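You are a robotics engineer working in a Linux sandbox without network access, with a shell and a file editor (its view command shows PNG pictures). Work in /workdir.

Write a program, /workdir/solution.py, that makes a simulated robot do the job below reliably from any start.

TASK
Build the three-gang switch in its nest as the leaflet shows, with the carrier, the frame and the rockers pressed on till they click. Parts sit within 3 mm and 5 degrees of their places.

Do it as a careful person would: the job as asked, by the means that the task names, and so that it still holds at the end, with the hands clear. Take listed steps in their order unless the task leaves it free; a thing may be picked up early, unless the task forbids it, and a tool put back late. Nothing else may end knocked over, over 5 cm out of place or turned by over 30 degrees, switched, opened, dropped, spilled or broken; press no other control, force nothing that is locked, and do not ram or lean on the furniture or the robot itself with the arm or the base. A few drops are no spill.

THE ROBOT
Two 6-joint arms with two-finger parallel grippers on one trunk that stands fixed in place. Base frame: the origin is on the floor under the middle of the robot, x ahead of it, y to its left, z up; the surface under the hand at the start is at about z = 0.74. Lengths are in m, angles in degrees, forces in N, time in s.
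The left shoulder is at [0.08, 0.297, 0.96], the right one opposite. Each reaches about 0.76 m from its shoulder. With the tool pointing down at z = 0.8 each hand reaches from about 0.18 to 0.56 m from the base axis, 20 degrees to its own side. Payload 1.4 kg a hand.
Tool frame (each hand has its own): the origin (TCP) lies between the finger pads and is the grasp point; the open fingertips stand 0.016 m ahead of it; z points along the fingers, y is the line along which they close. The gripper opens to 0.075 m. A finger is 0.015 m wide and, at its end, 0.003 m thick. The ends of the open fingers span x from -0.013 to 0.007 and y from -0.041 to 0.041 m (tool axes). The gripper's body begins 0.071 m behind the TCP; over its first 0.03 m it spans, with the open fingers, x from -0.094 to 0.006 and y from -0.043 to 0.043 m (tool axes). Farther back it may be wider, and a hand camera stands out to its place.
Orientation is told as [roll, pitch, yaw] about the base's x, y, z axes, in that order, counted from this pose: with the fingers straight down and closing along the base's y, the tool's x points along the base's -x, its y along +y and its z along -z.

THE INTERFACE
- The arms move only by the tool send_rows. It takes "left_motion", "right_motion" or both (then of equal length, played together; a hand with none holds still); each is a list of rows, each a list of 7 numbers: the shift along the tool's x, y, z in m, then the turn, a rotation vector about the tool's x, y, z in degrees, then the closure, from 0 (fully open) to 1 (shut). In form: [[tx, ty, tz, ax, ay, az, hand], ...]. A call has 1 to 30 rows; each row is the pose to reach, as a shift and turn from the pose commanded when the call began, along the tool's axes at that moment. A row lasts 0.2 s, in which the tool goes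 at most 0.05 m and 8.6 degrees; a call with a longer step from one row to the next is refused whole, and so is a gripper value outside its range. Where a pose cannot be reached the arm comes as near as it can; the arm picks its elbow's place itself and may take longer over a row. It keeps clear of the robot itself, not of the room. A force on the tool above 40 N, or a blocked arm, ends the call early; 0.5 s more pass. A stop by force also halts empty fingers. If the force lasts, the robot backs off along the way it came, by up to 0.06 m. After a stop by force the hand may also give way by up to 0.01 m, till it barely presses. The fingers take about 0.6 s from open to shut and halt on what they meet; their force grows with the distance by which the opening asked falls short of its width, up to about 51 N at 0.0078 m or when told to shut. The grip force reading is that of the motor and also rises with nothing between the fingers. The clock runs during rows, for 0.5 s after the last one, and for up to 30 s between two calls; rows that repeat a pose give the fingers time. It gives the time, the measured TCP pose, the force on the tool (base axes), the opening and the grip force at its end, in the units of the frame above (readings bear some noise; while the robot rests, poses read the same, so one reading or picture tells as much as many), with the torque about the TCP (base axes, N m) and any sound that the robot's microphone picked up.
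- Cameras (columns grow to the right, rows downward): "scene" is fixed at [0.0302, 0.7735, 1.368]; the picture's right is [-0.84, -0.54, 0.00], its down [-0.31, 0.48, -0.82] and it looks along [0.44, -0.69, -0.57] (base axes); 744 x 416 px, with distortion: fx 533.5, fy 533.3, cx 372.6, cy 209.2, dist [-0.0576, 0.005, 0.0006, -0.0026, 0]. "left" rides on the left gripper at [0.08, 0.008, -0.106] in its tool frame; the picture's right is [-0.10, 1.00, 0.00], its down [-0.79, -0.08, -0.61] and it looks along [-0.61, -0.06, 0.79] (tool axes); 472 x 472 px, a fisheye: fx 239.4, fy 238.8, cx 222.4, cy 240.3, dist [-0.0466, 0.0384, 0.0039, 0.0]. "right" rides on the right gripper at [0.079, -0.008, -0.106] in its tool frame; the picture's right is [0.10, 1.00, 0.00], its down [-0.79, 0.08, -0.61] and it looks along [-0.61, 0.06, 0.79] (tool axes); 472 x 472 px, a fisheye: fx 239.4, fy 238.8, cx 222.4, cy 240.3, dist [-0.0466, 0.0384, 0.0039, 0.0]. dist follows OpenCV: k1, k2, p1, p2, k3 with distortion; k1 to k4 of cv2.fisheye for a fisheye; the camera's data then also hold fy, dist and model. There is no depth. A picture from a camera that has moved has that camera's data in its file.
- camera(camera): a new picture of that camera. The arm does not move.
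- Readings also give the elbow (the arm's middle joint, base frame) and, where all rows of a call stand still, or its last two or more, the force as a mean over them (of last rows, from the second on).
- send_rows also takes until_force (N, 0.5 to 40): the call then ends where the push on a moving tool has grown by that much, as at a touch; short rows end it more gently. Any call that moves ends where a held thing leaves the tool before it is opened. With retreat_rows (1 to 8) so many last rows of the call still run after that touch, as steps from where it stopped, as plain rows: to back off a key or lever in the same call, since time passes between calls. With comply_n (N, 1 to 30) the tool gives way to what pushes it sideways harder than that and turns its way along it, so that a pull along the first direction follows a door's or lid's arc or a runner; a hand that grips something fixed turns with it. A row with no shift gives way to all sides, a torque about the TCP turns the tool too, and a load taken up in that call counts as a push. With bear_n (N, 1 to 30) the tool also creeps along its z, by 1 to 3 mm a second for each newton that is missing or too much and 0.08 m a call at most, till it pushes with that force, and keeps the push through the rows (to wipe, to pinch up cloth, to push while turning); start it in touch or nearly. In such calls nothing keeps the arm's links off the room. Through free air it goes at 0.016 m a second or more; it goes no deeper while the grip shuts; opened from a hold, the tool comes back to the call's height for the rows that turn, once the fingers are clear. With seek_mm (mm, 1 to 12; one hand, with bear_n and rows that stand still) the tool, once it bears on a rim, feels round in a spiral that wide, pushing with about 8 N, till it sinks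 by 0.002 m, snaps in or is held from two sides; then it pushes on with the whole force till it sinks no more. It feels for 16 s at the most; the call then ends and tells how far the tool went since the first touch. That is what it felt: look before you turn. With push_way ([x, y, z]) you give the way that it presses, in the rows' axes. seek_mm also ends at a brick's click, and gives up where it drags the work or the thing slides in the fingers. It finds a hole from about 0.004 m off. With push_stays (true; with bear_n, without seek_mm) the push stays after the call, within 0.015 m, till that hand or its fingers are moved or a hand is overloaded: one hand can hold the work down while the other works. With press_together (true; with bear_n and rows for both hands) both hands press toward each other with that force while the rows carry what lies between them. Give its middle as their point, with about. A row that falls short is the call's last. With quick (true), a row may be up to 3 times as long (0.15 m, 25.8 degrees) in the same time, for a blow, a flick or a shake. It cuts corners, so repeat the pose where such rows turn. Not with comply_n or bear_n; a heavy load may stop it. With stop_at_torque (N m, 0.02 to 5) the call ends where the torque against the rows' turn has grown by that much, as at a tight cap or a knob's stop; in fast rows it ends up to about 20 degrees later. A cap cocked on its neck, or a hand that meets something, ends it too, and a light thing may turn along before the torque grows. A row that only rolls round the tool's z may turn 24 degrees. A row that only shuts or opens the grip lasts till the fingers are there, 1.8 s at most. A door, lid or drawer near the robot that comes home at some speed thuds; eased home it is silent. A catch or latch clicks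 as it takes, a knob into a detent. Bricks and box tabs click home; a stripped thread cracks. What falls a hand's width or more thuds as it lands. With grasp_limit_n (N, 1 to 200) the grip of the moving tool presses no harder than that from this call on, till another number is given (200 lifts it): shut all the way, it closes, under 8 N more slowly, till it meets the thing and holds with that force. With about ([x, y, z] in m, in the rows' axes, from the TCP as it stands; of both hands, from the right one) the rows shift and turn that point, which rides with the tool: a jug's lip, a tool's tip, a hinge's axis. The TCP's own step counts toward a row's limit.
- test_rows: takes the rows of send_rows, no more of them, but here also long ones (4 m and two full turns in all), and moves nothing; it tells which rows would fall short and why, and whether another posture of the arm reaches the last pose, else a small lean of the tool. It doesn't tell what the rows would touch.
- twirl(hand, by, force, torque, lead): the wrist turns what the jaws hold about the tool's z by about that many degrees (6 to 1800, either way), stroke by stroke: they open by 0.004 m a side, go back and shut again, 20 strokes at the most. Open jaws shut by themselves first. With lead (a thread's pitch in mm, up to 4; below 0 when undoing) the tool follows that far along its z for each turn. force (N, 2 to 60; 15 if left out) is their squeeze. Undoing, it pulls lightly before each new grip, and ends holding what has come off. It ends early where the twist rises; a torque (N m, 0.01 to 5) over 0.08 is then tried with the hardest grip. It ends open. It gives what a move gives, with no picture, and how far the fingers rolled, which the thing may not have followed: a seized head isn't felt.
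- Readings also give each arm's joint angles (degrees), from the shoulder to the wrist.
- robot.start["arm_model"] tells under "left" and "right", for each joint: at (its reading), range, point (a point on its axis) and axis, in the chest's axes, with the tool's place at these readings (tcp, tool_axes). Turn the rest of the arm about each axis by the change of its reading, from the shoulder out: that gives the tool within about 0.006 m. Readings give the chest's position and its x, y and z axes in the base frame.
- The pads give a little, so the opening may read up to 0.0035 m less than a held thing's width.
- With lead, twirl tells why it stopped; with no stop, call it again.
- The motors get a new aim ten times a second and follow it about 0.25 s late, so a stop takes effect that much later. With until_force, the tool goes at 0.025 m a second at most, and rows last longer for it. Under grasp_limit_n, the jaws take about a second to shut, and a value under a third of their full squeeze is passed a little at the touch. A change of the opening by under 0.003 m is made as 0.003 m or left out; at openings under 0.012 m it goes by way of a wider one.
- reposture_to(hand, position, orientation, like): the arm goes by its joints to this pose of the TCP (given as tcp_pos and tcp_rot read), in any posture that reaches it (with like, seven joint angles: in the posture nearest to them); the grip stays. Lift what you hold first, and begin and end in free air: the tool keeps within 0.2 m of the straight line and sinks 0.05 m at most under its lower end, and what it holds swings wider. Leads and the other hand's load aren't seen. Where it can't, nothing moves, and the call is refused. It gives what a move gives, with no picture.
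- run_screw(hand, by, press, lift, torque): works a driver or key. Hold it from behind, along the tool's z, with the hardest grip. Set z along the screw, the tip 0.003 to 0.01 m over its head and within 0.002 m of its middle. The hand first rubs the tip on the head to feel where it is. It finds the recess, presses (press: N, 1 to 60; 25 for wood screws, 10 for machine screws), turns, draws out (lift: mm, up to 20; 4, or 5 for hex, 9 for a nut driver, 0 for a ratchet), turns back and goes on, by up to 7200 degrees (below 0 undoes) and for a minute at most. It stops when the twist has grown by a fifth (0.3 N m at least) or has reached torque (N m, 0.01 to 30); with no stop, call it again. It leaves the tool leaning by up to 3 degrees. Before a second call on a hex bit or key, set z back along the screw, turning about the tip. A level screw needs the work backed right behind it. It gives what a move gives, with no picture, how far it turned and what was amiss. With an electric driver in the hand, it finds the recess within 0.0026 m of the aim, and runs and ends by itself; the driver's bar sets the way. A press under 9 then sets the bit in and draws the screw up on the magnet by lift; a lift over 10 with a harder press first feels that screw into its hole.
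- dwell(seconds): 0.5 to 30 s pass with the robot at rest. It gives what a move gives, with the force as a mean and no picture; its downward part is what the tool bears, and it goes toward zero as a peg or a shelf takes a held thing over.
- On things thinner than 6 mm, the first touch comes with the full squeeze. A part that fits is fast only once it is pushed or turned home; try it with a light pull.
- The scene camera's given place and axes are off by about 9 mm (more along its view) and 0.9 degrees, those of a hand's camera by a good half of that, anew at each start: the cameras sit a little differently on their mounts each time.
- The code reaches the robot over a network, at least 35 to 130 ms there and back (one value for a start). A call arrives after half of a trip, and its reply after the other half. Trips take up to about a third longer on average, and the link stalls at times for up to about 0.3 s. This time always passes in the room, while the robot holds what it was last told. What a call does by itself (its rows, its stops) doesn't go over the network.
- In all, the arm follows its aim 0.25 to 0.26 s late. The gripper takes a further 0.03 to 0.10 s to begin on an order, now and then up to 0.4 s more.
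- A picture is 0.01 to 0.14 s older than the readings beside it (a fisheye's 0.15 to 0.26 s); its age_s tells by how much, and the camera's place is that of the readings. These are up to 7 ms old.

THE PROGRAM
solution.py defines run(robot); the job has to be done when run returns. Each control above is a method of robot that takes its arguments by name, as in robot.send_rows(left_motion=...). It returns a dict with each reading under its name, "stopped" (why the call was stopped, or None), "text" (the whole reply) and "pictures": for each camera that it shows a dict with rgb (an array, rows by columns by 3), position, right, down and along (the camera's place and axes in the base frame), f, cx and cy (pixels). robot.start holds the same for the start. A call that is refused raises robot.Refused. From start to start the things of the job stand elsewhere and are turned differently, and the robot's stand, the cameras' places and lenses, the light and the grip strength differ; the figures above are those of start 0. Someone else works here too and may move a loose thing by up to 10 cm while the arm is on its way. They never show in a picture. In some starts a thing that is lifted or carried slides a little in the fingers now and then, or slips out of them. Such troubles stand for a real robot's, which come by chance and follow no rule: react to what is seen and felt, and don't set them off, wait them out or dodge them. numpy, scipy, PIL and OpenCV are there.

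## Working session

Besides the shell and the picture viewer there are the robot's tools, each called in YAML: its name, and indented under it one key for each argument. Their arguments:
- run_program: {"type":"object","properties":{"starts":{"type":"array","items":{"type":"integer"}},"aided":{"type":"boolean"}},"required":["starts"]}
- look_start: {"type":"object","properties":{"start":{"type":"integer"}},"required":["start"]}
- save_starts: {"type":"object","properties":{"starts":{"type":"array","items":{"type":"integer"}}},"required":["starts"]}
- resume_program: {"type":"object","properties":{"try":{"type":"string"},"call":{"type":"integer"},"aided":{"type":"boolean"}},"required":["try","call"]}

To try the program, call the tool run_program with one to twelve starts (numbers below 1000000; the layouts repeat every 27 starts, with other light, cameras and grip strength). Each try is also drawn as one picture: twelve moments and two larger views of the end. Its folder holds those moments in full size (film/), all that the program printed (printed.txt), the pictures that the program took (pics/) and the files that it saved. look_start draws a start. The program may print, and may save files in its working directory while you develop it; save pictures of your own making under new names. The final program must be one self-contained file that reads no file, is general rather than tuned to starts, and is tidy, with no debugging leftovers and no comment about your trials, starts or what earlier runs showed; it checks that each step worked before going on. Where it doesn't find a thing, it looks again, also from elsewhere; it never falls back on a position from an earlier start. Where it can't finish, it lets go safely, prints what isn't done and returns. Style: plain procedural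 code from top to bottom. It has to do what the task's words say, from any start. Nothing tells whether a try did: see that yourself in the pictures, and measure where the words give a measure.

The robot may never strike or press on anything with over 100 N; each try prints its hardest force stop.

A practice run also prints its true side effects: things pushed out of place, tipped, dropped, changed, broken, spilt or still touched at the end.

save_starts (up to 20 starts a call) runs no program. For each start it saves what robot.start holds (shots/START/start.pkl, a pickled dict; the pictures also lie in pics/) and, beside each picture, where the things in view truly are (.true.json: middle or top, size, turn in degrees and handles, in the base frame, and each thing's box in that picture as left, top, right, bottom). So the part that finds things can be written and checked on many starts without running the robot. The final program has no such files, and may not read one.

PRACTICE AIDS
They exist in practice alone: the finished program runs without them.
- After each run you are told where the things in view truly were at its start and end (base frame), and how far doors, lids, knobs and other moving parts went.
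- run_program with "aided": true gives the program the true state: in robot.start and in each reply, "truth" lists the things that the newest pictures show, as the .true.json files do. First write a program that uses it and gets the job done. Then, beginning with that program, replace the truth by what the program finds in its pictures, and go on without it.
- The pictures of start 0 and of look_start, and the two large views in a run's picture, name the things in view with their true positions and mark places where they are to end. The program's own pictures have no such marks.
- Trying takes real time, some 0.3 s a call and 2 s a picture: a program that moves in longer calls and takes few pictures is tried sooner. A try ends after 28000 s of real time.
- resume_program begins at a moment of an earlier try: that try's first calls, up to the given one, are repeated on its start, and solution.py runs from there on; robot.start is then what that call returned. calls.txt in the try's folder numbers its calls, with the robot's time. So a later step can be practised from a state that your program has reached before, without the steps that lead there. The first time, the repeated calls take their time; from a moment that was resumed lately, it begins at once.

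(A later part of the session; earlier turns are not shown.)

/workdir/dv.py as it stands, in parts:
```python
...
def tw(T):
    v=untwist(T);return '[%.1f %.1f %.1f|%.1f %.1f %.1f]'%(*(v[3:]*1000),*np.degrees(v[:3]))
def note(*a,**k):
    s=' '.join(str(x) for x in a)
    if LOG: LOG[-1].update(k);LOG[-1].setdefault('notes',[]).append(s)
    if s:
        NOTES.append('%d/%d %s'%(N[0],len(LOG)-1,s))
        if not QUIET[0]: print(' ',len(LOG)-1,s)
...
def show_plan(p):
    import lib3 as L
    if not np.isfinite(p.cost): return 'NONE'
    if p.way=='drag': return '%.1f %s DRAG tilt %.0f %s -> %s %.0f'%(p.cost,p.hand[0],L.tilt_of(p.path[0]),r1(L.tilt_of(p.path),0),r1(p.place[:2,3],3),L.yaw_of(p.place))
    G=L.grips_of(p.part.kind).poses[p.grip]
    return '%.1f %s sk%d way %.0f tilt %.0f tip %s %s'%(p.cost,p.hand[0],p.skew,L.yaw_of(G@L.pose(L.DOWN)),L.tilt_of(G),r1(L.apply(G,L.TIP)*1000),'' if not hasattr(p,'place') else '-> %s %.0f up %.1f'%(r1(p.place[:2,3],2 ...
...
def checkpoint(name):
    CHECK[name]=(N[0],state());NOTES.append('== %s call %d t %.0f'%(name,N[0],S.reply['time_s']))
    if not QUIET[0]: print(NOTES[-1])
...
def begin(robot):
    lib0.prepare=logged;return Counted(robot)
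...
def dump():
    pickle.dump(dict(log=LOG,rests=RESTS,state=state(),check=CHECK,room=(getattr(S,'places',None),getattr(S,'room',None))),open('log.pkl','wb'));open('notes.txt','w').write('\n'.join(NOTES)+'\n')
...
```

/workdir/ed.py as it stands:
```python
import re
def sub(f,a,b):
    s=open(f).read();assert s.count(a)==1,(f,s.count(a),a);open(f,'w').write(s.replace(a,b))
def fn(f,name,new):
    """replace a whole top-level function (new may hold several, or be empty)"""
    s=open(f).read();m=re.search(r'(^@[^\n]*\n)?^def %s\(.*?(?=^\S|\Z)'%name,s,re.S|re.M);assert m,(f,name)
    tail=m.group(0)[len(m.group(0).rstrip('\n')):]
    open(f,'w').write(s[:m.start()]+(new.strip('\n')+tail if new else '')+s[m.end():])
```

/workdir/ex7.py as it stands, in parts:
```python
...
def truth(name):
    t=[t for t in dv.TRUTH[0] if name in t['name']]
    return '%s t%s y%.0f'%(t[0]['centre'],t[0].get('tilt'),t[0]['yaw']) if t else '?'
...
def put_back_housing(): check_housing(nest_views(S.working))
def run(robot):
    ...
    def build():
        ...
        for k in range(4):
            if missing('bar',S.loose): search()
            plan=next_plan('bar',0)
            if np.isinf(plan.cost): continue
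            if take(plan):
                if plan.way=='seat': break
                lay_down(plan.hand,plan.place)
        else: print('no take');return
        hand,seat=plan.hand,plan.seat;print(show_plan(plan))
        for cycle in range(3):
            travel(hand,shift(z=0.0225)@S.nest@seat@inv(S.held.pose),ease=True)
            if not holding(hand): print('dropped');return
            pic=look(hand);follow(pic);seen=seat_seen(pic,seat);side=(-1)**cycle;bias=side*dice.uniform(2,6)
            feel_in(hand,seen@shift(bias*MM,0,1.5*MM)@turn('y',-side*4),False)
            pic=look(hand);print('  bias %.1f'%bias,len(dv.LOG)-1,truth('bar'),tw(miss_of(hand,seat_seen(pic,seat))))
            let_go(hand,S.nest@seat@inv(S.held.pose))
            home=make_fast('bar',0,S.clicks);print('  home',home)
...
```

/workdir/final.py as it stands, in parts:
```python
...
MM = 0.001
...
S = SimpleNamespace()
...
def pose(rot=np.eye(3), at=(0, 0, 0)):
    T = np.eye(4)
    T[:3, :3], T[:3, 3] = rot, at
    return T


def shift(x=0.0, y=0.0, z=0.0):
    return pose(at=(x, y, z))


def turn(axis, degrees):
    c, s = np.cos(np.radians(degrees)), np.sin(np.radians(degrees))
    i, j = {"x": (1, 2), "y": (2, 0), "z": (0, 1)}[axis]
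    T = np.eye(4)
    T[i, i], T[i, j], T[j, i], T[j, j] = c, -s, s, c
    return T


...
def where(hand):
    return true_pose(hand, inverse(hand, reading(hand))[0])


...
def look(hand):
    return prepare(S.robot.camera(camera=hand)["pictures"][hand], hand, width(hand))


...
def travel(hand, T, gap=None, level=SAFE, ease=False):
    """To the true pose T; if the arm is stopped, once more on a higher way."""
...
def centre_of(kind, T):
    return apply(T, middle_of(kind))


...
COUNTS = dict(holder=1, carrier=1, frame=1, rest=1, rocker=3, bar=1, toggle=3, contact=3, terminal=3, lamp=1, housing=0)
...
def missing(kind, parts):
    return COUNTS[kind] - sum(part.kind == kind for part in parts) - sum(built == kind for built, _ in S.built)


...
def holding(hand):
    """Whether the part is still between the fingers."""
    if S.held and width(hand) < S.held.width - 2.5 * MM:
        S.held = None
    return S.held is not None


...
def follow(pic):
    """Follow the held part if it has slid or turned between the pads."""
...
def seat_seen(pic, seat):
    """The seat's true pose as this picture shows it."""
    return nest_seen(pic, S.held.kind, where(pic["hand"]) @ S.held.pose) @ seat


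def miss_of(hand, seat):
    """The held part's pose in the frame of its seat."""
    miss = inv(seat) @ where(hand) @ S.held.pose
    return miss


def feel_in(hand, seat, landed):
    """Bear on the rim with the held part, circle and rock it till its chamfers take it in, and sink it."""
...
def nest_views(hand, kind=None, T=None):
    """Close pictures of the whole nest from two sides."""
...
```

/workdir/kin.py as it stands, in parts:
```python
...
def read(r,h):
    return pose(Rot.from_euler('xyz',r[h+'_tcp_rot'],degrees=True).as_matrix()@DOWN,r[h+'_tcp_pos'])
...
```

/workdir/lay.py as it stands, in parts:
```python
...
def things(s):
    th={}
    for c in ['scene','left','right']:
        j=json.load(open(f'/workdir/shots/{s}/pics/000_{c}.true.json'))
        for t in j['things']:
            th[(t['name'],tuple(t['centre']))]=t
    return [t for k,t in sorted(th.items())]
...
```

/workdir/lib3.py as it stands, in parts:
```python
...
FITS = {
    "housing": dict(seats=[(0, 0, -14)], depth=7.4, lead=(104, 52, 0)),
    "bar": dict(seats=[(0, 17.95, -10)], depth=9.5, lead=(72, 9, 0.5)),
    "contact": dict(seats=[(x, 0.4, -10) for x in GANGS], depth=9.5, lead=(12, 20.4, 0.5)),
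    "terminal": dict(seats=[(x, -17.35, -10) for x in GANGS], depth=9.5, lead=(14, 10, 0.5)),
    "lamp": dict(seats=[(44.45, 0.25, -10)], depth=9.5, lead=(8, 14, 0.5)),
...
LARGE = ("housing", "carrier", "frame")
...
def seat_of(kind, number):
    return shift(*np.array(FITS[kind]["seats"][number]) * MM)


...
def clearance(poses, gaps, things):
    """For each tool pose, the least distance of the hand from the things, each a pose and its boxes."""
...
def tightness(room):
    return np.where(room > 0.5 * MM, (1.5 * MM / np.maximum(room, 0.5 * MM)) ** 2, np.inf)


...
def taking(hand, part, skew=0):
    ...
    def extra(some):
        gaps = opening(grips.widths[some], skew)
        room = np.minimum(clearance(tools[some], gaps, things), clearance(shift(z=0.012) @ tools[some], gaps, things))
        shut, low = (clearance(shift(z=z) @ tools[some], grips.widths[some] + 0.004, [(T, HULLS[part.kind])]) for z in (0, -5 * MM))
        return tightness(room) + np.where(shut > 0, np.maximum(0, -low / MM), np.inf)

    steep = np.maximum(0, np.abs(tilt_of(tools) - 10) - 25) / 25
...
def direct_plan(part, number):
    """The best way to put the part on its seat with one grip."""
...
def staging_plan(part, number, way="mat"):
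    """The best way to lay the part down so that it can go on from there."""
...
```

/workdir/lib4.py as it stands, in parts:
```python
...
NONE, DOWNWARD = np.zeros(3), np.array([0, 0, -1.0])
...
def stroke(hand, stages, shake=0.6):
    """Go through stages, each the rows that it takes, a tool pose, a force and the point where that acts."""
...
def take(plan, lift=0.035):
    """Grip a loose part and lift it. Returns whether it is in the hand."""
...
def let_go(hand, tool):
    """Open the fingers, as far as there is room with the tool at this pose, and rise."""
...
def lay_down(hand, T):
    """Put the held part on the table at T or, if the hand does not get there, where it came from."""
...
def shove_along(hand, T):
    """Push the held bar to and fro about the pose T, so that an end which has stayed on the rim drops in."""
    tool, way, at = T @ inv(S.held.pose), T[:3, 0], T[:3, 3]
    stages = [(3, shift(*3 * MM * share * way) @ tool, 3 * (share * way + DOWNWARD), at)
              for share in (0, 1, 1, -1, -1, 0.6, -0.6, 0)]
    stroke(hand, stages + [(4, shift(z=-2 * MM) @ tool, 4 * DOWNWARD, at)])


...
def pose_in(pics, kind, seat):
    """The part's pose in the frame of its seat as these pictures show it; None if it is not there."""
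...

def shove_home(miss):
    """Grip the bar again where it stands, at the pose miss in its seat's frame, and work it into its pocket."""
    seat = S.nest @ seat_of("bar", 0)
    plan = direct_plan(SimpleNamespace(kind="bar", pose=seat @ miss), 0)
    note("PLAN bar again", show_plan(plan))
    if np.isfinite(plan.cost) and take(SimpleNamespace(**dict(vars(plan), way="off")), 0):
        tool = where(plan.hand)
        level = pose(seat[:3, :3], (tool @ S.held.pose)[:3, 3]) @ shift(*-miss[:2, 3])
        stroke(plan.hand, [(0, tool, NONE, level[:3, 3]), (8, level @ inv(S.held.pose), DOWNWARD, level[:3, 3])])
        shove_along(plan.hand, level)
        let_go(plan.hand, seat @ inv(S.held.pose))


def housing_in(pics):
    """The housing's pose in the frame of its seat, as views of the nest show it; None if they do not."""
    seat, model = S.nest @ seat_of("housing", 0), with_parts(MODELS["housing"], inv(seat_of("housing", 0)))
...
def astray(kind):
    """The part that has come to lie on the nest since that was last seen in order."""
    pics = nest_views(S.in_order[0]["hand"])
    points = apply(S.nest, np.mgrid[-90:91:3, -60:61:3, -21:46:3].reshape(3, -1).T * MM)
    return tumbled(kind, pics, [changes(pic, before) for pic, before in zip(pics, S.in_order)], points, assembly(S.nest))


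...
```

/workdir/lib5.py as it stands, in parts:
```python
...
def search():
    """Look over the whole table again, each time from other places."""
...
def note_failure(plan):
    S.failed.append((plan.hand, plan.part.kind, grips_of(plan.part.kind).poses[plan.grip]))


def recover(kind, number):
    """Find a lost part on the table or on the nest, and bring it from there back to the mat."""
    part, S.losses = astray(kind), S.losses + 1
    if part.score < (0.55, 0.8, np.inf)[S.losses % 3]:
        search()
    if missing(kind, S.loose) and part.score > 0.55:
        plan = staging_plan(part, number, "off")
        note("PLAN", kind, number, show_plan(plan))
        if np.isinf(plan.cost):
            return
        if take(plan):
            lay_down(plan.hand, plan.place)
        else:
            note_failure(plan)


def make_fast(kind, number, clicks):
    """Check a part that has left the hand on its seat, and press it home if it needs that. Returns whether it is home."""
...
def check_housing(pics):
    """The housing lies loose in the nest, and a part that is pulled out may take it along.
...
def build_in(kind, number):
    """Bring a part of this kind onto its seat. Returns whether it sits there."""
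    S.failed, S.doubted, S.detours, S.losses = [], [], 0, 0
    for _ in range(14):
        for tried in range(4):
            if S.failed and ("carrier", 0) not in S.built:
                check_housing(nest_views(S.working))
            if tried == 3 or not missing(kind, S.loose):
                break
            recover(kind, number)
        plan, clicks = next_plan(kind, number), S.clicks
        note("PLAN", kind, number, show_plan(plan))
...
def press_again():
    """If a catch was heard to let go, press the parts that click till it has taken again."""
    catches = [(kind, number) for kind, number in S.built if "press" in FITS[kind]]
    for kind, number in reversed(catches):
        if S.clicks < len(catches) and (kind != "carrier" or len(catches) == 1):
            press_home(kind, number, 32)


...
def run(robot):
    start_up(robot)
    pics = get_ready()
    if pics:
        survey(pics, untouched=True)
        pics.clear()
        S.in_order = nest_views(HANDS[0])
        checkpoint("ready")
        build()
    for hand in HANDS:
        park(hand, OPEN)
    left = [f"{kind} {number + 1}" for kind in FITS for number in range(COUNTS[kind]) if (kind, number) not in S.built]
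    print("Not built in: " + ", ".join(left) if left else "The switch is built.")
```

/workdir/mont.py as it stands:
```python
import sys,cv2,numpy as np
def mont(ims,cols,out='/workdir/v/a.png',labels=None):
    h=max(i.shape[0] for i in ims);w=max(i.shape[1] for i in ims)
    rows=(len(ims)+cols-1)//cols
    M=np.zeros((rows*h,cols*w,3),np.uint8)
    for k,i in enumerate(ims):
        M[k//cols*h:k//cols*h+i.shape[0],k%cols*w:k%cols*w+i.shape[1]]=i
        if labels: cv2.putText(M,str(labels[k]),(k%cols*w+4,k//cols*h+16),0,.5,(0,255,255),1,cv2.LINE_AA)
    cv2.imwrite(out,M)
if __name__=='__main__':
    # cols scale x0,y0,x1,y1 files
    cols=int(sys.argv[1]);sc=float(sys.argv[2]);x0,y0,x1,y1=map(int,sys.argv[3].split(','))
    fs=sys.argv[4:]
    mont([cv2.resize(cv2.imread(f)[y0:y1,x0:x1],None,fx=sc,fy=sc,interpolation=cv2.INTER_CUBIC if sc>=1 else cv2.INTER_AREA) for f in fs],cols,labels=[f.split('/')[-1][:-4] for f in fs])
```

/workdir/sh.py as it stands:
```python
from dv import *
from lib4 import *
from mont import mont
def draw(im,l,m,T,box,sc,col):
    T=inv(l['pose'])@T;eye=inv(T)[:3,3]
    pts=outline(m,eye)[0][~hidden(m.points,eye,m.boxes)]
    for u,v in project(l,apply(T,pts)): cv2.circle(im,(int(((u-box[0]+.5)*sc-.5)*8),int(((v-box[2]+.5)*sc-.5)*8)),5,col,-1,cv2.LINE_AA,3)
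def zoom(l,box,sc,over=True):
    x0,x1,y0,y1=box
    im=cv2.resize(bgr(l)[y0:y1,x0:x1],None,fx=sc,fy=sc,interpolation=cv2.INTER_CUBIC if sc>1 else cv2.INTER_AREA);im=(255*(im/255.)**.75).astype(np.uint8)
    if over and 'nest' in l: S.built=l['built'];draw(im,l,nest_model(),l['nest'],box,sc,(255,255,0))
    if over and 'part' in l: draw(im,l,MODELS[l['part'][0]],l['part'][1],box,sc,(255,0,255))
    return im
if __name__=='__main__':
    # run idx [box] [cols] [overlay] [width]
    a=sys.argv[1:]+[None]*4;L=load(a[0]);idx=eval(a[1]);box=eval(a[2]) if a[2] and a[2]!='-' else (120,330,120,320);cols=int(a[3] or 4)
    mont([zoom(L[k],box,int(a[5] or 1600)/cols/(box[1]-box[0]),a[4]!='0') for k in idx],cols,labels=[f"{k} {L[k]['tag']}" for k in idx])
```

```bash
cd /workdir; grep -v " offer " runs/071_start603/notes.txt | awk -F'[/ ]' '$2>=41 && $2<=66' | grep -v " nest 0" | cut -c1-230; echo; grep -v " offer " runs/071_start415/notes.txt | awk -F'[/ ]' '$2>=78 && $2<=105' | grep -v " nest 0"| cut -c1-200
```

```text
100/41 held 0.76 0.72 0.74 [0.2 0.0 -0.3|0.0 -0.1 -0.0] 
103/42 miss [6.5 -0.6 7.9|0.2 -4.9 -0.2]
105/42 gap +20
111/45 after [0.41, 0.43, 0.46, 0.46, 0.48, 0.47, 0.41, 0.42, 0.47, 0.42, 0.47, 0.39, 0.58, 0.39, 0.6, 0.38, 0.79, 0.39, 0.78, 0.39, 0.59, 0.37, 0.57, 0.35, 0.46, 0.33, 0.47] warm 0.83 [5.7 -0.4 5.4|0.8 -8.7 -0.1]
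111/45 RESULT bar 0 5.4 0
111/45 PLAN bar again 2.5 l sk0 way 0 tilt 15 tip [2.7, 0.0, 12.0] 
115/45 off [-0.0, -0.1, -0.5] jump [0.1, 0.4, 0.2] w -0.9
116/46 shut 0.64 [-2.4 0.0 1.0|0.1 -0.1 0.1]
121/46 gap +20
127/49 after [0.35, 0.35, 0.32, 0.3, 0.28, 0.24, 0.22, 0.34, 0.35, 0.31, 0.3, 0.29, 0.29, 0.3, 0.29, 0.28, 0.25, 0.28, 0.25, 0.25, 0.24, 0.28, 0.25, 0.27, 0.22, 0.27, 0.23] warm 0.83 [-0.2 0.3 1.1|-0.6 0.2 0.6]
127/49 RESULT bar 0 inf 0
131/51 HOUSING 0.61 [0.2 0.6 0.1|0.8 -0.0 -0.0] [0.61, 0.61, 0.61]
135/53 FOUND bar [1.0, 0.96, 1.0, 0.99] [0.522, 0.136, 0.766] up -0.13
135/53 PLAN bar 0 19.4 l sk8 way 171 tilt 54 tip [5.3, 0.0, 9.8] -> [0.3, 0.07] 150 up 0.0
140/53 off [-0.5, -0.4, -1.1] jump [0.9, 1.1, 1.2] w 4.9
141/54 shut 0.50 [2.8 -0.0 0.7|0.0 -0.0 0.3]
145/55 held 0.42 0.29 0.43 [-0.9 -0.3 4.6|0.1 -13.5 -0.3] 
146/55 laid [-5.0 -12.8 0.8|0.4 -0.3 1.0]
148/55 gap +20
153/57 rests [0.33, 0.67, 0.39]
153/57 close bar 0.63 [0.304, 0.057] up -0.0 [-0.002, -0.002, 0.0]
153/57 PLAN bar 0 15.2 l sk0 way 90 tilt 57 tip [-0.0, -2.2, 6.0] -> [0.42, 0.28] -30 up 1.0
156/58 pre 0.67 [-0.1 -0.0 -0.1|0.1 1.4 -0.1]
158/58 settle 1 [0.4, 0.0, -0.7] spare 190.9 t 365
158/58 settle 1 [0.4, 0.0, -0.7] spare 190.9 t 365
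164/60 HOUSING 0.17 [3.3 0.7 5.6|1.6 0.3 0.1] [0.15, 0.13, 0.17]
168/62 rests [0.36, 0.62, 0.42]
168/62 close bar 0.58 [0.302, 0.054] up -0.0 [0.002, -0.004, -0.0]
168/62 PLAN bar 0 15.5 l sk0 way -90 tilt -36 tip [-0.0, -4.3, 7.5] -> [0.3, 0.06] -30 up 1.0
170/63 pre 0.28 [-3.7 5.1 3.8|-0.2 0.2 0.2]
174/65 HOUSING 0.17 [3.2 0.7 5.7|1.8 0.1 0.0] [0.16, 0.16, 0.17]

231/79 HOUSING 0.70 [0.6 -0.8 0.1|-0.2 0.1 -0.0] [0.7, 0.7, 0.7]
233/80 close contact 0.90 [0.477, 0.053] up 1.0 [-0.001, 0.0, 0.0]
236/81 close contact 0.83 [0.476, 0.053] up 1.0 [-0.002, -0.003, -0.0]
236/81 PLAN contact 0 3.3 l sk0 way -90 tilt 24 tip [-0.0, -2.8, 12.0] 
238/82 pre 0.75 [-0.3 1.0 -0.4|0.0 0.0 -1.2]
241/82 settle 1 [-1.3, 0.2, -0.9] spare 102.3 t 629
242/82 settle 1 [-0.0, -0.6, -1.3] spare 102.9 t 630
243/82 off [-0.0, -0.6, -1.3] jump [-0.0, 0.1, 0.1] w -1.2
244/83 shut 0.65 [0.5 0.0 -0.1|-0.0 0.0 -0.0]
248/84 held 0.76 0.59 0.62 [0.1 0.1 0.3|-0.0 0.0 -0.0] 
251/85 miss [-0.6 2.0 4.0|0.9 0.3 0.2]
253/85 gap +20
259/88 after [0.19, 0.18, 0.25, 0.26, 0.25, 0.33, 0.26] warm 0.83 [0.5 -0.3 8.3|0.2 0.3 0.4]
259/88 RESULT contact 0 inf 0
263/90 HOUSING 0.64 [0.5 -0.5 0.1|-0.6 -0.2 -0.1] [0.64, 0.64, 0.64]
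268/92 FOUND contact [0.93, 0.93, 0.93, 0.91] [0.516, -0.032, 0.772] up -0.13
268/92 PLAN contact 0 13.5 r sk0 way 180 tilt 117 tip [0.0, 0.0, 16.5] -> [0.38, 0.01] 150 up 0.0
273/92 settle 1 [1.0, 0.4, 0.2] spare 32.8 t 720
273/92 settle 1 [1.0, 0.4, 0.2] spare 32.8 t 720
274/92 off [1.0, 0.4, 0.2] jump [0.9, 3.8, 0.4] w -1.5
275/93 shut 0.46 [-1.7 0.0 0.8|0.0 0.0 -0.0]
279/94 held 0.52 0.40 0.57 [1.2 0.1 4.2|-0.0 -8.9 0.0] 
280/94 laid [-9.7 -2.7 2.6|0.2 -0.5 -0.3]
282/94 gap +20
287/96 HOUSING 0.59 [0.3 -0.5 0.1|0.3 -0.0 -0.0] [0.59, 0.59, 0.59]
291/98 rests [0.86, 0.66, 0.64, 0.59]
291/98 close contact 0.86 [0.384, 0.021] up 1.0 [-0.001, 0.0, 0.003]
291/98 PLAN contact 0 2.5 r sk0 way -90 tilt 21 tip [-0.0, -2.8, 12.0] 
293/99 pre 0.82 [-0.9 -0.1 0.1|-0.1 -0.0 1.1]
297/99 off [0.8, 1.1, -0.0] jump [-0.3, -0.1, 0.4] w -1.2
298/100 shut 0.65 [-0.4 0.2 -0.1|0.0 -0.0 0.0]
301/101 held 0.77 0.75 0.76 [-0.0 -0.0 -0.0|-0.0 -0.3 -0.0] 
304/102 miss [-0.4 0.1 3.0|0.0 0.2 -0.1]
306/102 gap +20
312/105 after [0.71, 0.72, 0.7, 0.56, 0.54, 0.48, 0.41] warm 0.89 [0.3 0.2 0.3|-0.2 -0.0 0.0]
312/105 RESULT contact 0 0.3 0
```

```bash
cd /workdir; python sh.py 071_start603 "[44,45,46,47,48,49,53,54,55,56,59,60]" "(60,400,20,340)" 4 1 1600; ls v
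```

```text
a.png
all.png
b.png
c.png
leaf.png
miss.npy
```

View /workdir/v/a.png

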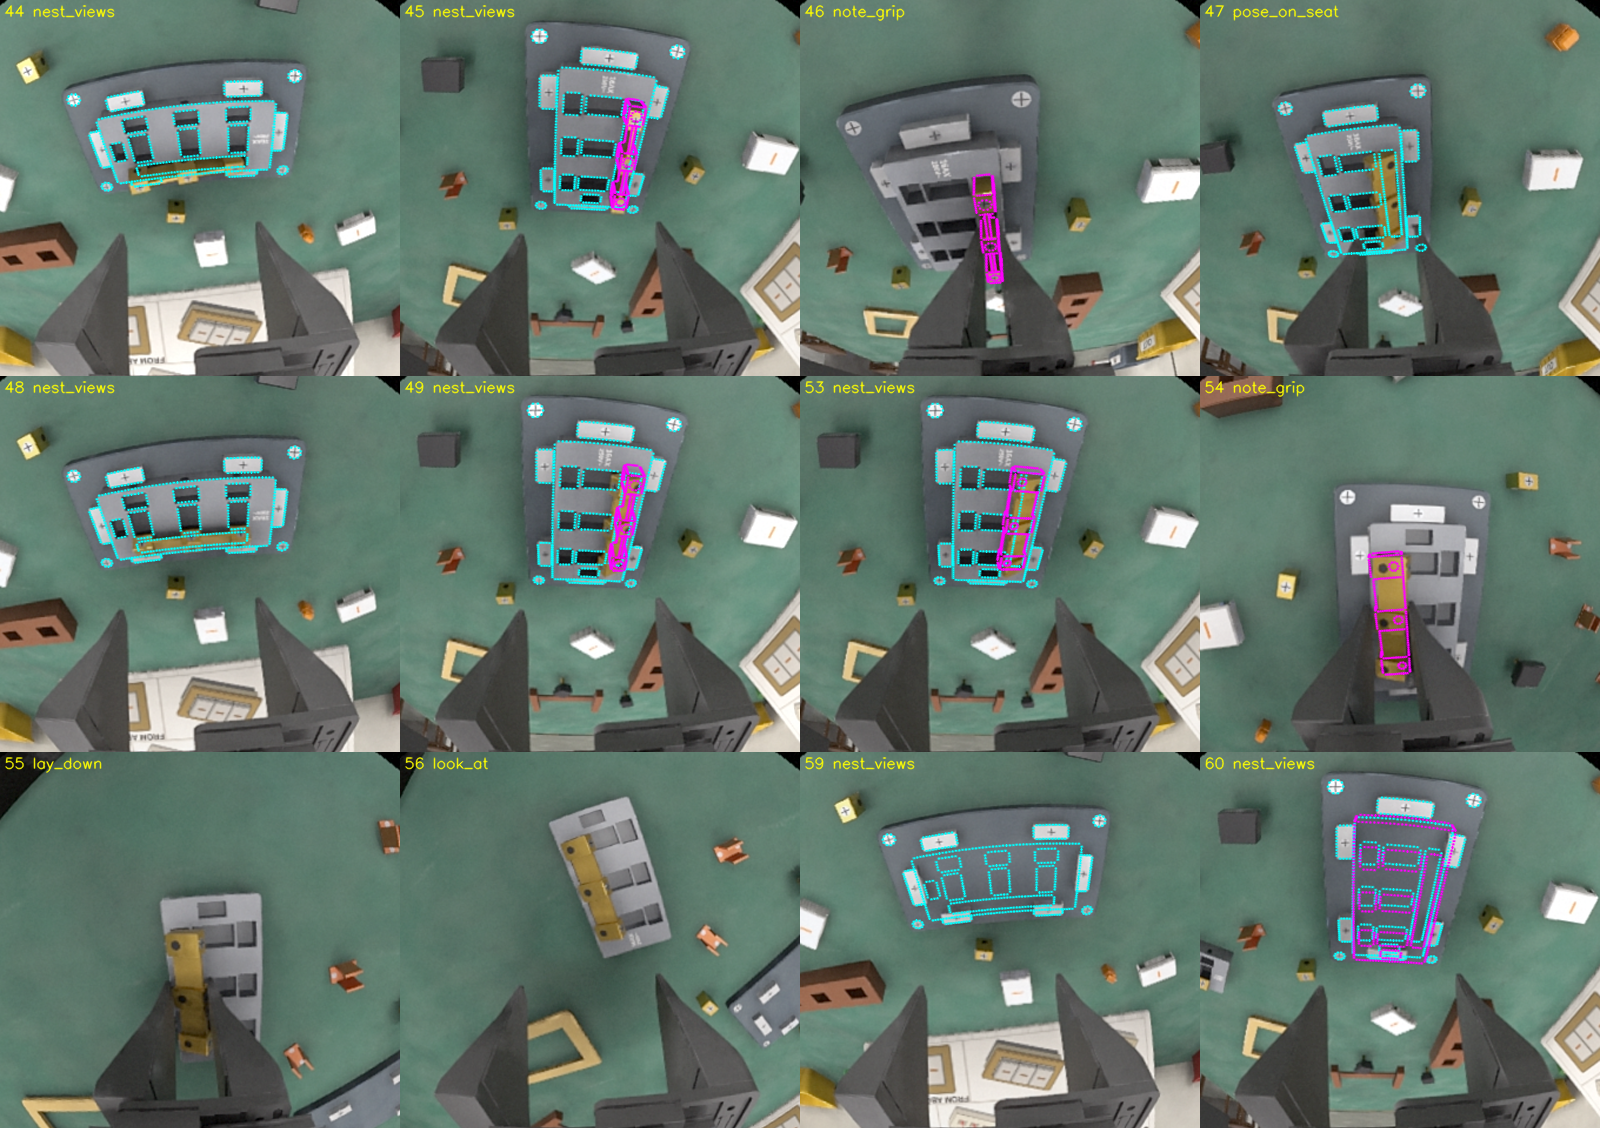

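```bash
cd /workdir; python sh.py 071_start415 "[84,85,86,87,88,92,93,94,95,96,97,105]" "(80,380,40,340)" 4 1 1600
```

```text
(no output)
```

View /workdir/v/a.png

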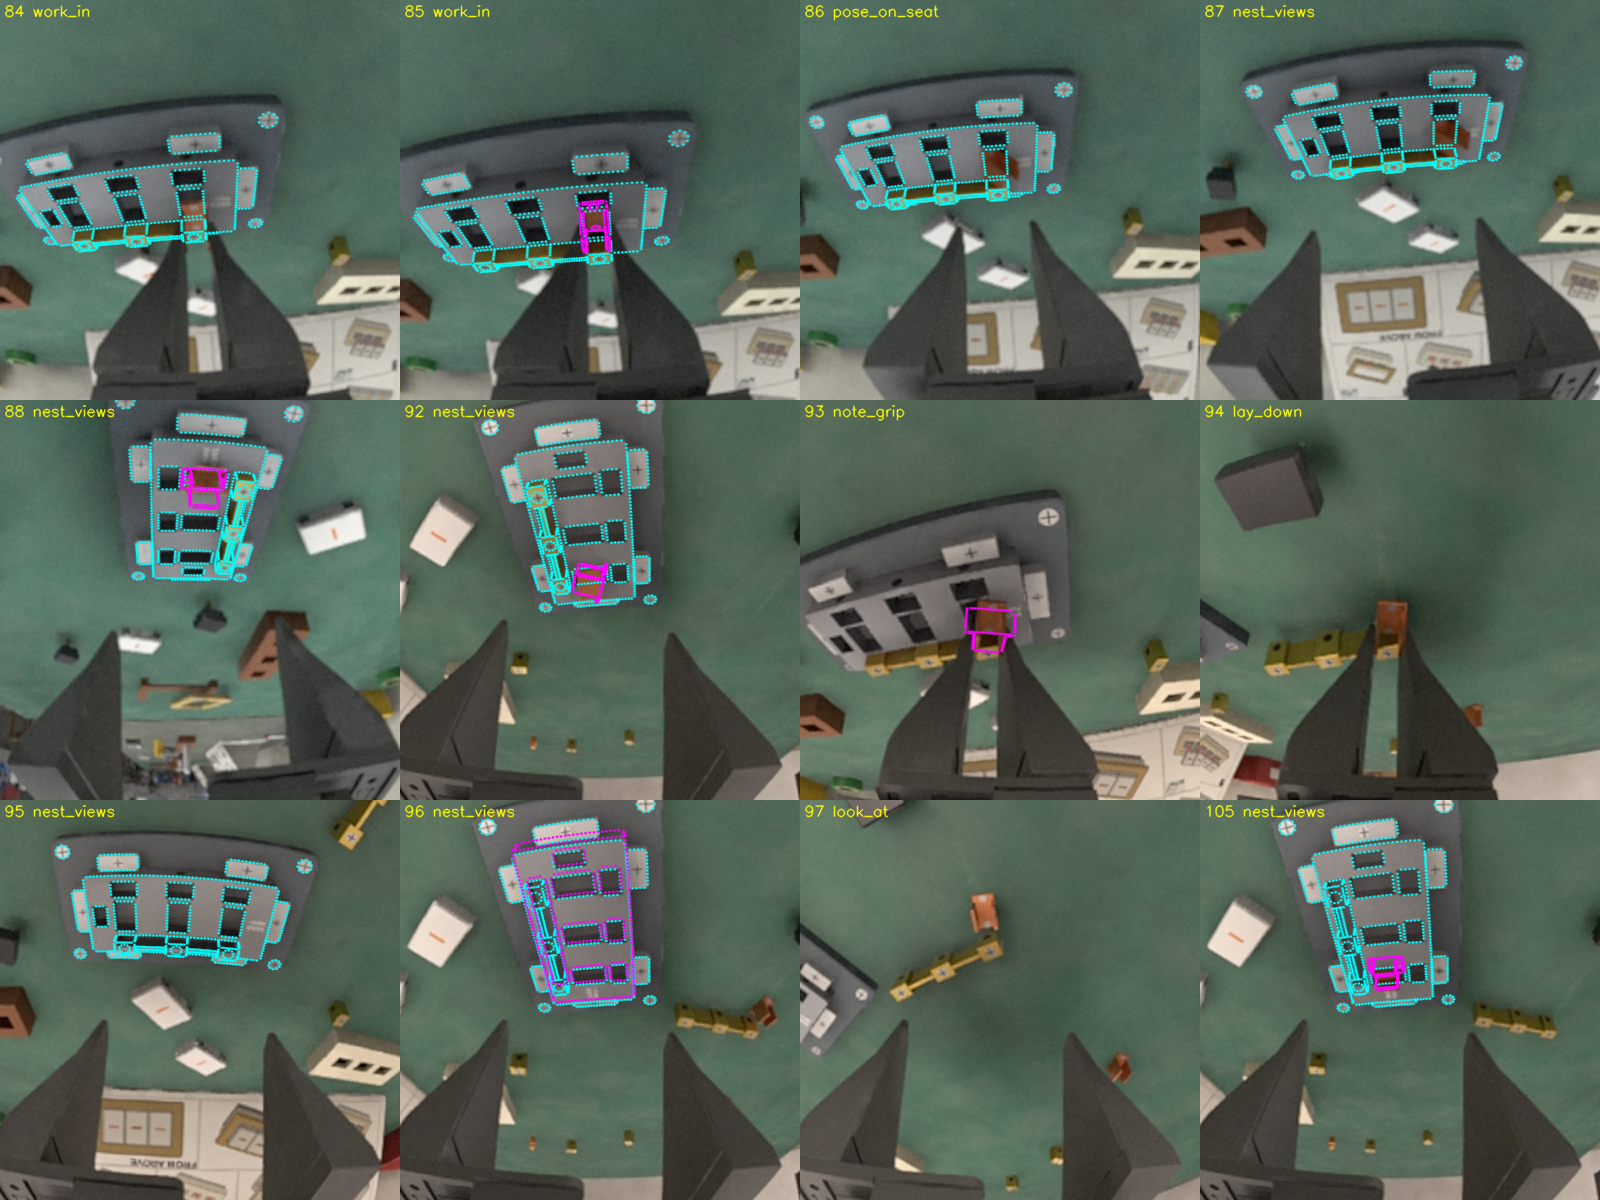

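```bash
cd /workdir; cat > /tmp/e.py <<'EOF'
from ed import *
fn('lib4.py','shove_home','''
def shove_home(miss):
    """Grip the bar again where it stands, at the pose miss in its seat's frame, slide it over its pocket and sink its high end."""
    seat = S.nest @ seat_of("bar", 0)
    plan = direct_plan(SimpleNamespace(kind="bar", pose=seat @ miss), 0)
    note("PLAN bar again", show_plan(plan))
    if np.isfinite(plan.cost) and take(SimpleNamespace(**dict(vars(plan), way="off")), 0):
        now, grip = where(plan.hand) @ S.held.pose, inv(S.held.pose)
        slid, home = shift(*-seat[:3, 0] * miss[0, 3]) @ now, pose(seat[:3, :3], now[:3, 3]) @ shift(*-miss[:3, 3])
        push = 3 * (DOWNWARD - np.sign(miss[2, 0]) * seat[:3, 0])
        stages = ((0, now, NONE), (3, now, push), (6, slid, push), (3, slid, push), (8, home, push))
        stroke(plan.hand, [(rows, T @ grip, force, T[:3, 3]) for rows, T, force in stages])
        shove_along(plan.hand, home)
        let_go(plan.hand, seat @ grip)
''')
sub('lib3.py','''        return tightness(room) + np.where(shut > 0, np.maximum(0, -low / MM), np.inf)
''','''        caught_along = part.kind not in LARGE and clearance(tools[some], 0, things[:-1]) < MM
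        return tightness(room) + np.where(shut > 0, np.maximum(0, -low / MM), np.inf) + 4 * caught_along
''')
fn('lib5.py','recover','''
def recover(kind, number, clicks):
    """Find a lost part on the table or on the nest, and bring it from there back to the mat. Returns whether it is home after all."""
    part, S.losses = astray(kind), S.losses + 1
    seat = S.nest @ seat_of(kind, number)
    if part.score > 0.55 and norm(centre_of(kind, part.pose) - centre_of(kind, seat)) < 3 * MM and make_fast(kind, number, clicks):
        return True
    if part.score < (0.55, 0.8, np.inf)[S.losses % 3]:
        search()
    if missing(kind, S.loose) and part.score > 0.55:
        plan = staging_plan(part, number, "off")
        note("PLAN", kind, number, show_plan(plan))
        if np.isfinite(plan.cost) and take(plan):
            lay_down(plan.hand, plan.place)
        elif np.isfinite(plan.cost):
            note_failure(plan)
    return False
''')
sub('lib5.py','''    S.failed, S.doubted, S.detours, S.losses = [], [], 0, 0
''','''    S.failed, S.doubted, S.detours, S.losses, clicks = [], [], 0, 0, S.clicks
''')
sub('lib5.py','''            recover(kind, number)
''','''            if recover(kind, number, clicks):
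                return True
''')
fn('lib5.py','build','''
def check_open_parts():
    """Parts that no catch holds down yet may be pulled out along with another: those found on the table are built in anew."""
    for kind, number in list(itertools.takewhile(lambda built: "press" not in FITS[built[0]], reversed(S.built)))[1:]:
        S.built.remove((kind, number))
        if pose_in(S.in_order, kind, seat_of(kind, number)) is None:
            note("GONE?", kind, number)
            search()
        if missing(kind, S.loose):
            S.built.append((kind, number))


def still_to_build():
    return [(kind, number) for kind in FITS for number in (0, 2, 1)[:COUNTS[kind]] if (kind, number) not in S.built]


def build():
    for _ in range(sum(COUNTS.values()) + 4):
        if not still_to_build():
            return
        kind, number = still_to_build()[0]
        if not build_in(kind, number):
            return
        S.built.append((kind, number))
        if ("carrier", 0) not in S.built:
            S.in_order = check_housing(S.in_order)
        if S.losses or any("press" in FITS[following] for following, _ in still_to_build()[:1]):
            check_open_parts()
        press_again()
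        checkpoint(f"done {kind}{number}")
''')
sub('lib5.py','''    left = [f"{kind} {number + 1}" for kind in FITS for number in range(COUNTS[kind]) if (kind, number) not in S.built]
''','''    left = [f"{kind} {number + 1}" for kind, number in still_to_build()]
''')
EOF
python /tmp/e.py && python build.py; cat lib5.py | sed -n 40,200p
```

```text
undefined set()
2407 lines; longest 138
    S.failed.append((plan.hand, plan.part.kind, grips_of(plan.part.kind).poses[plan.grip]))


def recover(kind, number, clicks):
    """Find a lost part on the table or on the nest, and bring it from there back to the mat. Returns whether it is home after all."""
    part, S.losses = astray(kind), S.losses + 1
    seat = S.nest @ seat_of(kind, number)
    if part.score > 0.55 and norm(centre_of(kind, part.pose) - centre_of(kind, seat)) < 3 * MM and make_fast(kind, number, clicks):
        return True
    if part.score < (0.55, 0.8, np.inf)[S.losses % 3]:
        search()
    if missing(kind, S.loose) and part.score > 0.55:
        plan = staging_plan(part, number, "off")
        note("PLAN", kind, number, show_plan(plan))
        if np.isfinite(plan.cost) and take(plan):
            lay_down(plan.hand, plan.place)
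        elif np.isfinite(plan.cost):
            note_failure(plan)
    return False


def make_fast(kind, number, clicks):
    """Check a part that has left the hand on its seat, and press it home if it needs that. Returns whether it is home."""
    for force in (32, 44, 0) if "press" in FITS[kind] else (8, 8, 0) if kind == "bar" else (8, 0):
        miss, views = pose_on_seat(kind, number)
        height = np.inf if miss is None else miss[2, 3]
        note("RESULT", kind, number, "%.1f" % (height / MM), S.clicks - clicks)
        if "press" not in FITS[kind]:
            home = height < 2 * MM
        elif S.clicks > clicks:
            home = height < 0.9 * MM or miss is None or not force
        else:
            home = height < 0.6 * MM and not force
        if home:
            S.in_order = views
        if home or not force or miss is None:
            return home
        if kind == "bar":
            shove_home(miss)
        else:
            press_home(kind, number, force)


def check_housing(pics):
    """The housing lies loose in the nest, and a part that is pulled out may take it along.

    Set it right if these views of the nest show that. Returns the newest views.
    """
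    S.housed = False
    for _ in range(5):
        miss = housing_in(pics)
        if miss is None or norm(miss[:3, 3]) < 2.5 * MM and angle(miss, np.eye(4)) < 2.5:
            break
        seat = S.nest @ seat_of("housing", 0)
        plan = direct_plan(SimpleNamespace(kind="housing", pose=seat @ miss), 0)
        note("PLAN housing 0", show_plan(plan))
        if np.isfinite(plan.cost) and take(SimpleNamespace(**dict(vars(plan), way="off"))):
            if put_on(plan.hand, plan.seat):
                let_go(plan.hand, seat @ inv(S.held.pose))
            elif holding(plan.hand):
                lay_down(plan.hand, seat)
        pics = nest_views(S.working)
    S.loose, S.housed = [part for part in S.loose if part.kind != "housing"], True
    return pics


def build_in(kind, number):
    """Bring a part of this kind onto its seat. Returns whether it sits there."""
    S.failed, S.doubted, S.detours, S.losses, clicks = [], [], 0, 0, S.clicks
    for _ in range(14):
        for tried in range(4):
            if S.failed and ("carrier", 0) not in S.built:
                check_housing(nest_views(S.working))
            if tried == 3 or not missing(kind, S.loose):
                break
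            if recover(kind, number, clicks):
                return True
        plan, clicks = next_plan(kind, number), S.clicks
        note("PLAN", kind, number, show_plan(plan))
        if np.isinf(plan.cost):
            continue
        S.detours += plan.way != "seat"
        if plan.way == "drag":
            drag(plan)
        elif not take(plan):
            note_failure(plan)
        elif plan.way != "seat":
            lay_down(plan.hand, plan.place)
        else:
            checkpoint(f"held {kind}{number}")
            if not S.held.awry and put_on(plan.hand, plan.seat):
                let_go(plan.hand, S.nest @ plan.seat @ inv(S.held.pose))
            if holding(plan.hand):
                set_aside(plan.hand)
            elif make_fast(kind, number, clicks):
                return True
            note_failure(plan)
    return False


def press_again():
    """If a catch was heard to let go, press the parts that click till it has taken again."""
    catches = [(kind, number) for kind, number in S.built if "press" in FITS[kind]]
    for kind, number in reversed(catches):
        if S.clicks < len(catches) and (kind != "carrier" or len(catches) == 1):
            press_home(kind, number, 32)


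def check_open_parts():
    """Parts that no catch holds down yet may be pulled out along with another: those found on the table are built in anew."""
    for kind, number in list(itertools.takewhile(lambda built: "press" not in FITS[built[0]], reversed(S.built)))[1:]:
        S.built.remove((kind, number))
        if pose_in(S.in_order, kind, seat_of(kind, number)) is None:
            note("GONE?", kind, number)
            search()
        if missing(kind, S.loose):
            S.built.append((kind, number))


def still_to_build():
    return [(kind, number) for kind in FITS for number in (0, 2, 1)[:COUNTS[kind]] if (kind, number) not in S.built]


def build():
    for _ in range(sum(COUNTS.values()) + 4):
        if not still_to_build():
            return
        kind, number = still_to_build()[0]
        if not build_in(kind, number):
            return
        S.built.append((kind, number))
        if ("carrier", 0) not in S.built:
            S.in_order = check_housing(S.in_order)
        if S.losses or any("press" in FITS[following] for following, _ in still_to_build()[:1]):
            check_open_parts()
        press_again()
        checkpoint(f"done {kind}{number}")


def run(robot):
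    start_up(robot)
    pics = get_ready()
    if pics:
        survey(pics, untouched=True)
        pics.clear()
        S.in_order = nest_views(HANDS[0])
        checkpoint("ready")
        build()
    for hand in HANDS:
        park(hand, OPEN)
    left = [f"{kind} {number + 1}" for kind, number in still_to_build()]
    print("Not built in: " + ", ".join(left) if left else "The switch is built.")
```

```bash
cd /workdir; python - <<'EOF'
s=open('ex7.py').read()
a=s.index('        hand,seat=plan.hand,plan.seat;print')
s=s[:a]+'''        hand,seat=plan.hand,plan.seat;print(show_plan(plan));empty=S.in_order
        for cycle in range(3):
            travel(hand,shift(z=0.0225)@S.nest@seat@inv(S.held.pose),ease=True)
            if not holding(hand): print('dropped');home=False;break
            pic=look(hand);follow(pic);seen=seat_seen(pic,seat);side=dice.choice([-1,1]);bias=side*dice.uniform(4,7)
            feel_in(hand,seen@shift(bias*MM,0,1.5*MM)@turn('y',-side*4),False)
            pic=look(hand);print('  bias %.1f'%bias,len(dv.LOG)-1,truth('bar'),tw(miss_of(hand,seat_seen(pic,seat))))
            let_go(hand,S.nest@seat@inv(S.held.pose))
            home=make_fast('bar',0,S.clicks);print('  home',home)
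            if not home: break
            S.built=[('bar',0)];S.in_order=check_housing(S.in_order);S.built=[]
            if cycle==2: break
            S.in_order=empty;part=SimpleNamespace(kind='bar',pose=S.nest@seat)
            if not take(SimpleNamespace(**dict(vars(plan),part=part,skew=0,way='off'))): print('no retake');home=False;break
        if not home:
            put_back_housing();home=build_in('bar',0);print('rebuilt',home)
        if not home: return
        S.built.append(('bar',0));stolen=[]
        def steal(kind,number):
            ok=_build_in(kind,number);S.losses+=1
            if ok and (kind,number)==(('contact',1),('terminal',0),('lamp',0))[int(dice.integers(3)) if 0 else MODE[0]%3] and not stolen:
                victim=(('bar',0),('contact',2),('terminal',1))[MODE[0]%3];stolen.append(victim)
                S.built.append((kind,number));S.built.remove(victim)
                p=staging_plan(SimpleNamespace(kind=victim[0],pose=S.nest@seat_of(*victim),upright=False),victim[1],'off');print('steal',victim,show_plan(p))
                if np.isfinite(p.cost) and take(p): lay_down(p.hand,p.place);S.loose.pop(0)
                S.built.remove((kind,number));S.built.append(victim);S.in_order=nest_views(S.working)
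            return ok
        lib5.build_in=steal
        lib5.still_to_build=lambda:[b for b in _left() if b[0] not in('toggle','frame','rocker')]
        lib5.pose_on_seat=_pose_on_seat;lib5.housing_in=_seen
        _build()
    _build,_build_in,_left=lib5.build,lib5.build_in,lib5.still_to_build
    MODE=[int(abs(robot.start['left_tcp_pos'][1])*1e4)]
    lib5.build=build
    lib5.run(dv.begin(robot))
  finally: dv.dump()
'''
open('ex8.py','w').write(s)
EOF
cp ex8.py solution.py
```

```text
(no output)
```

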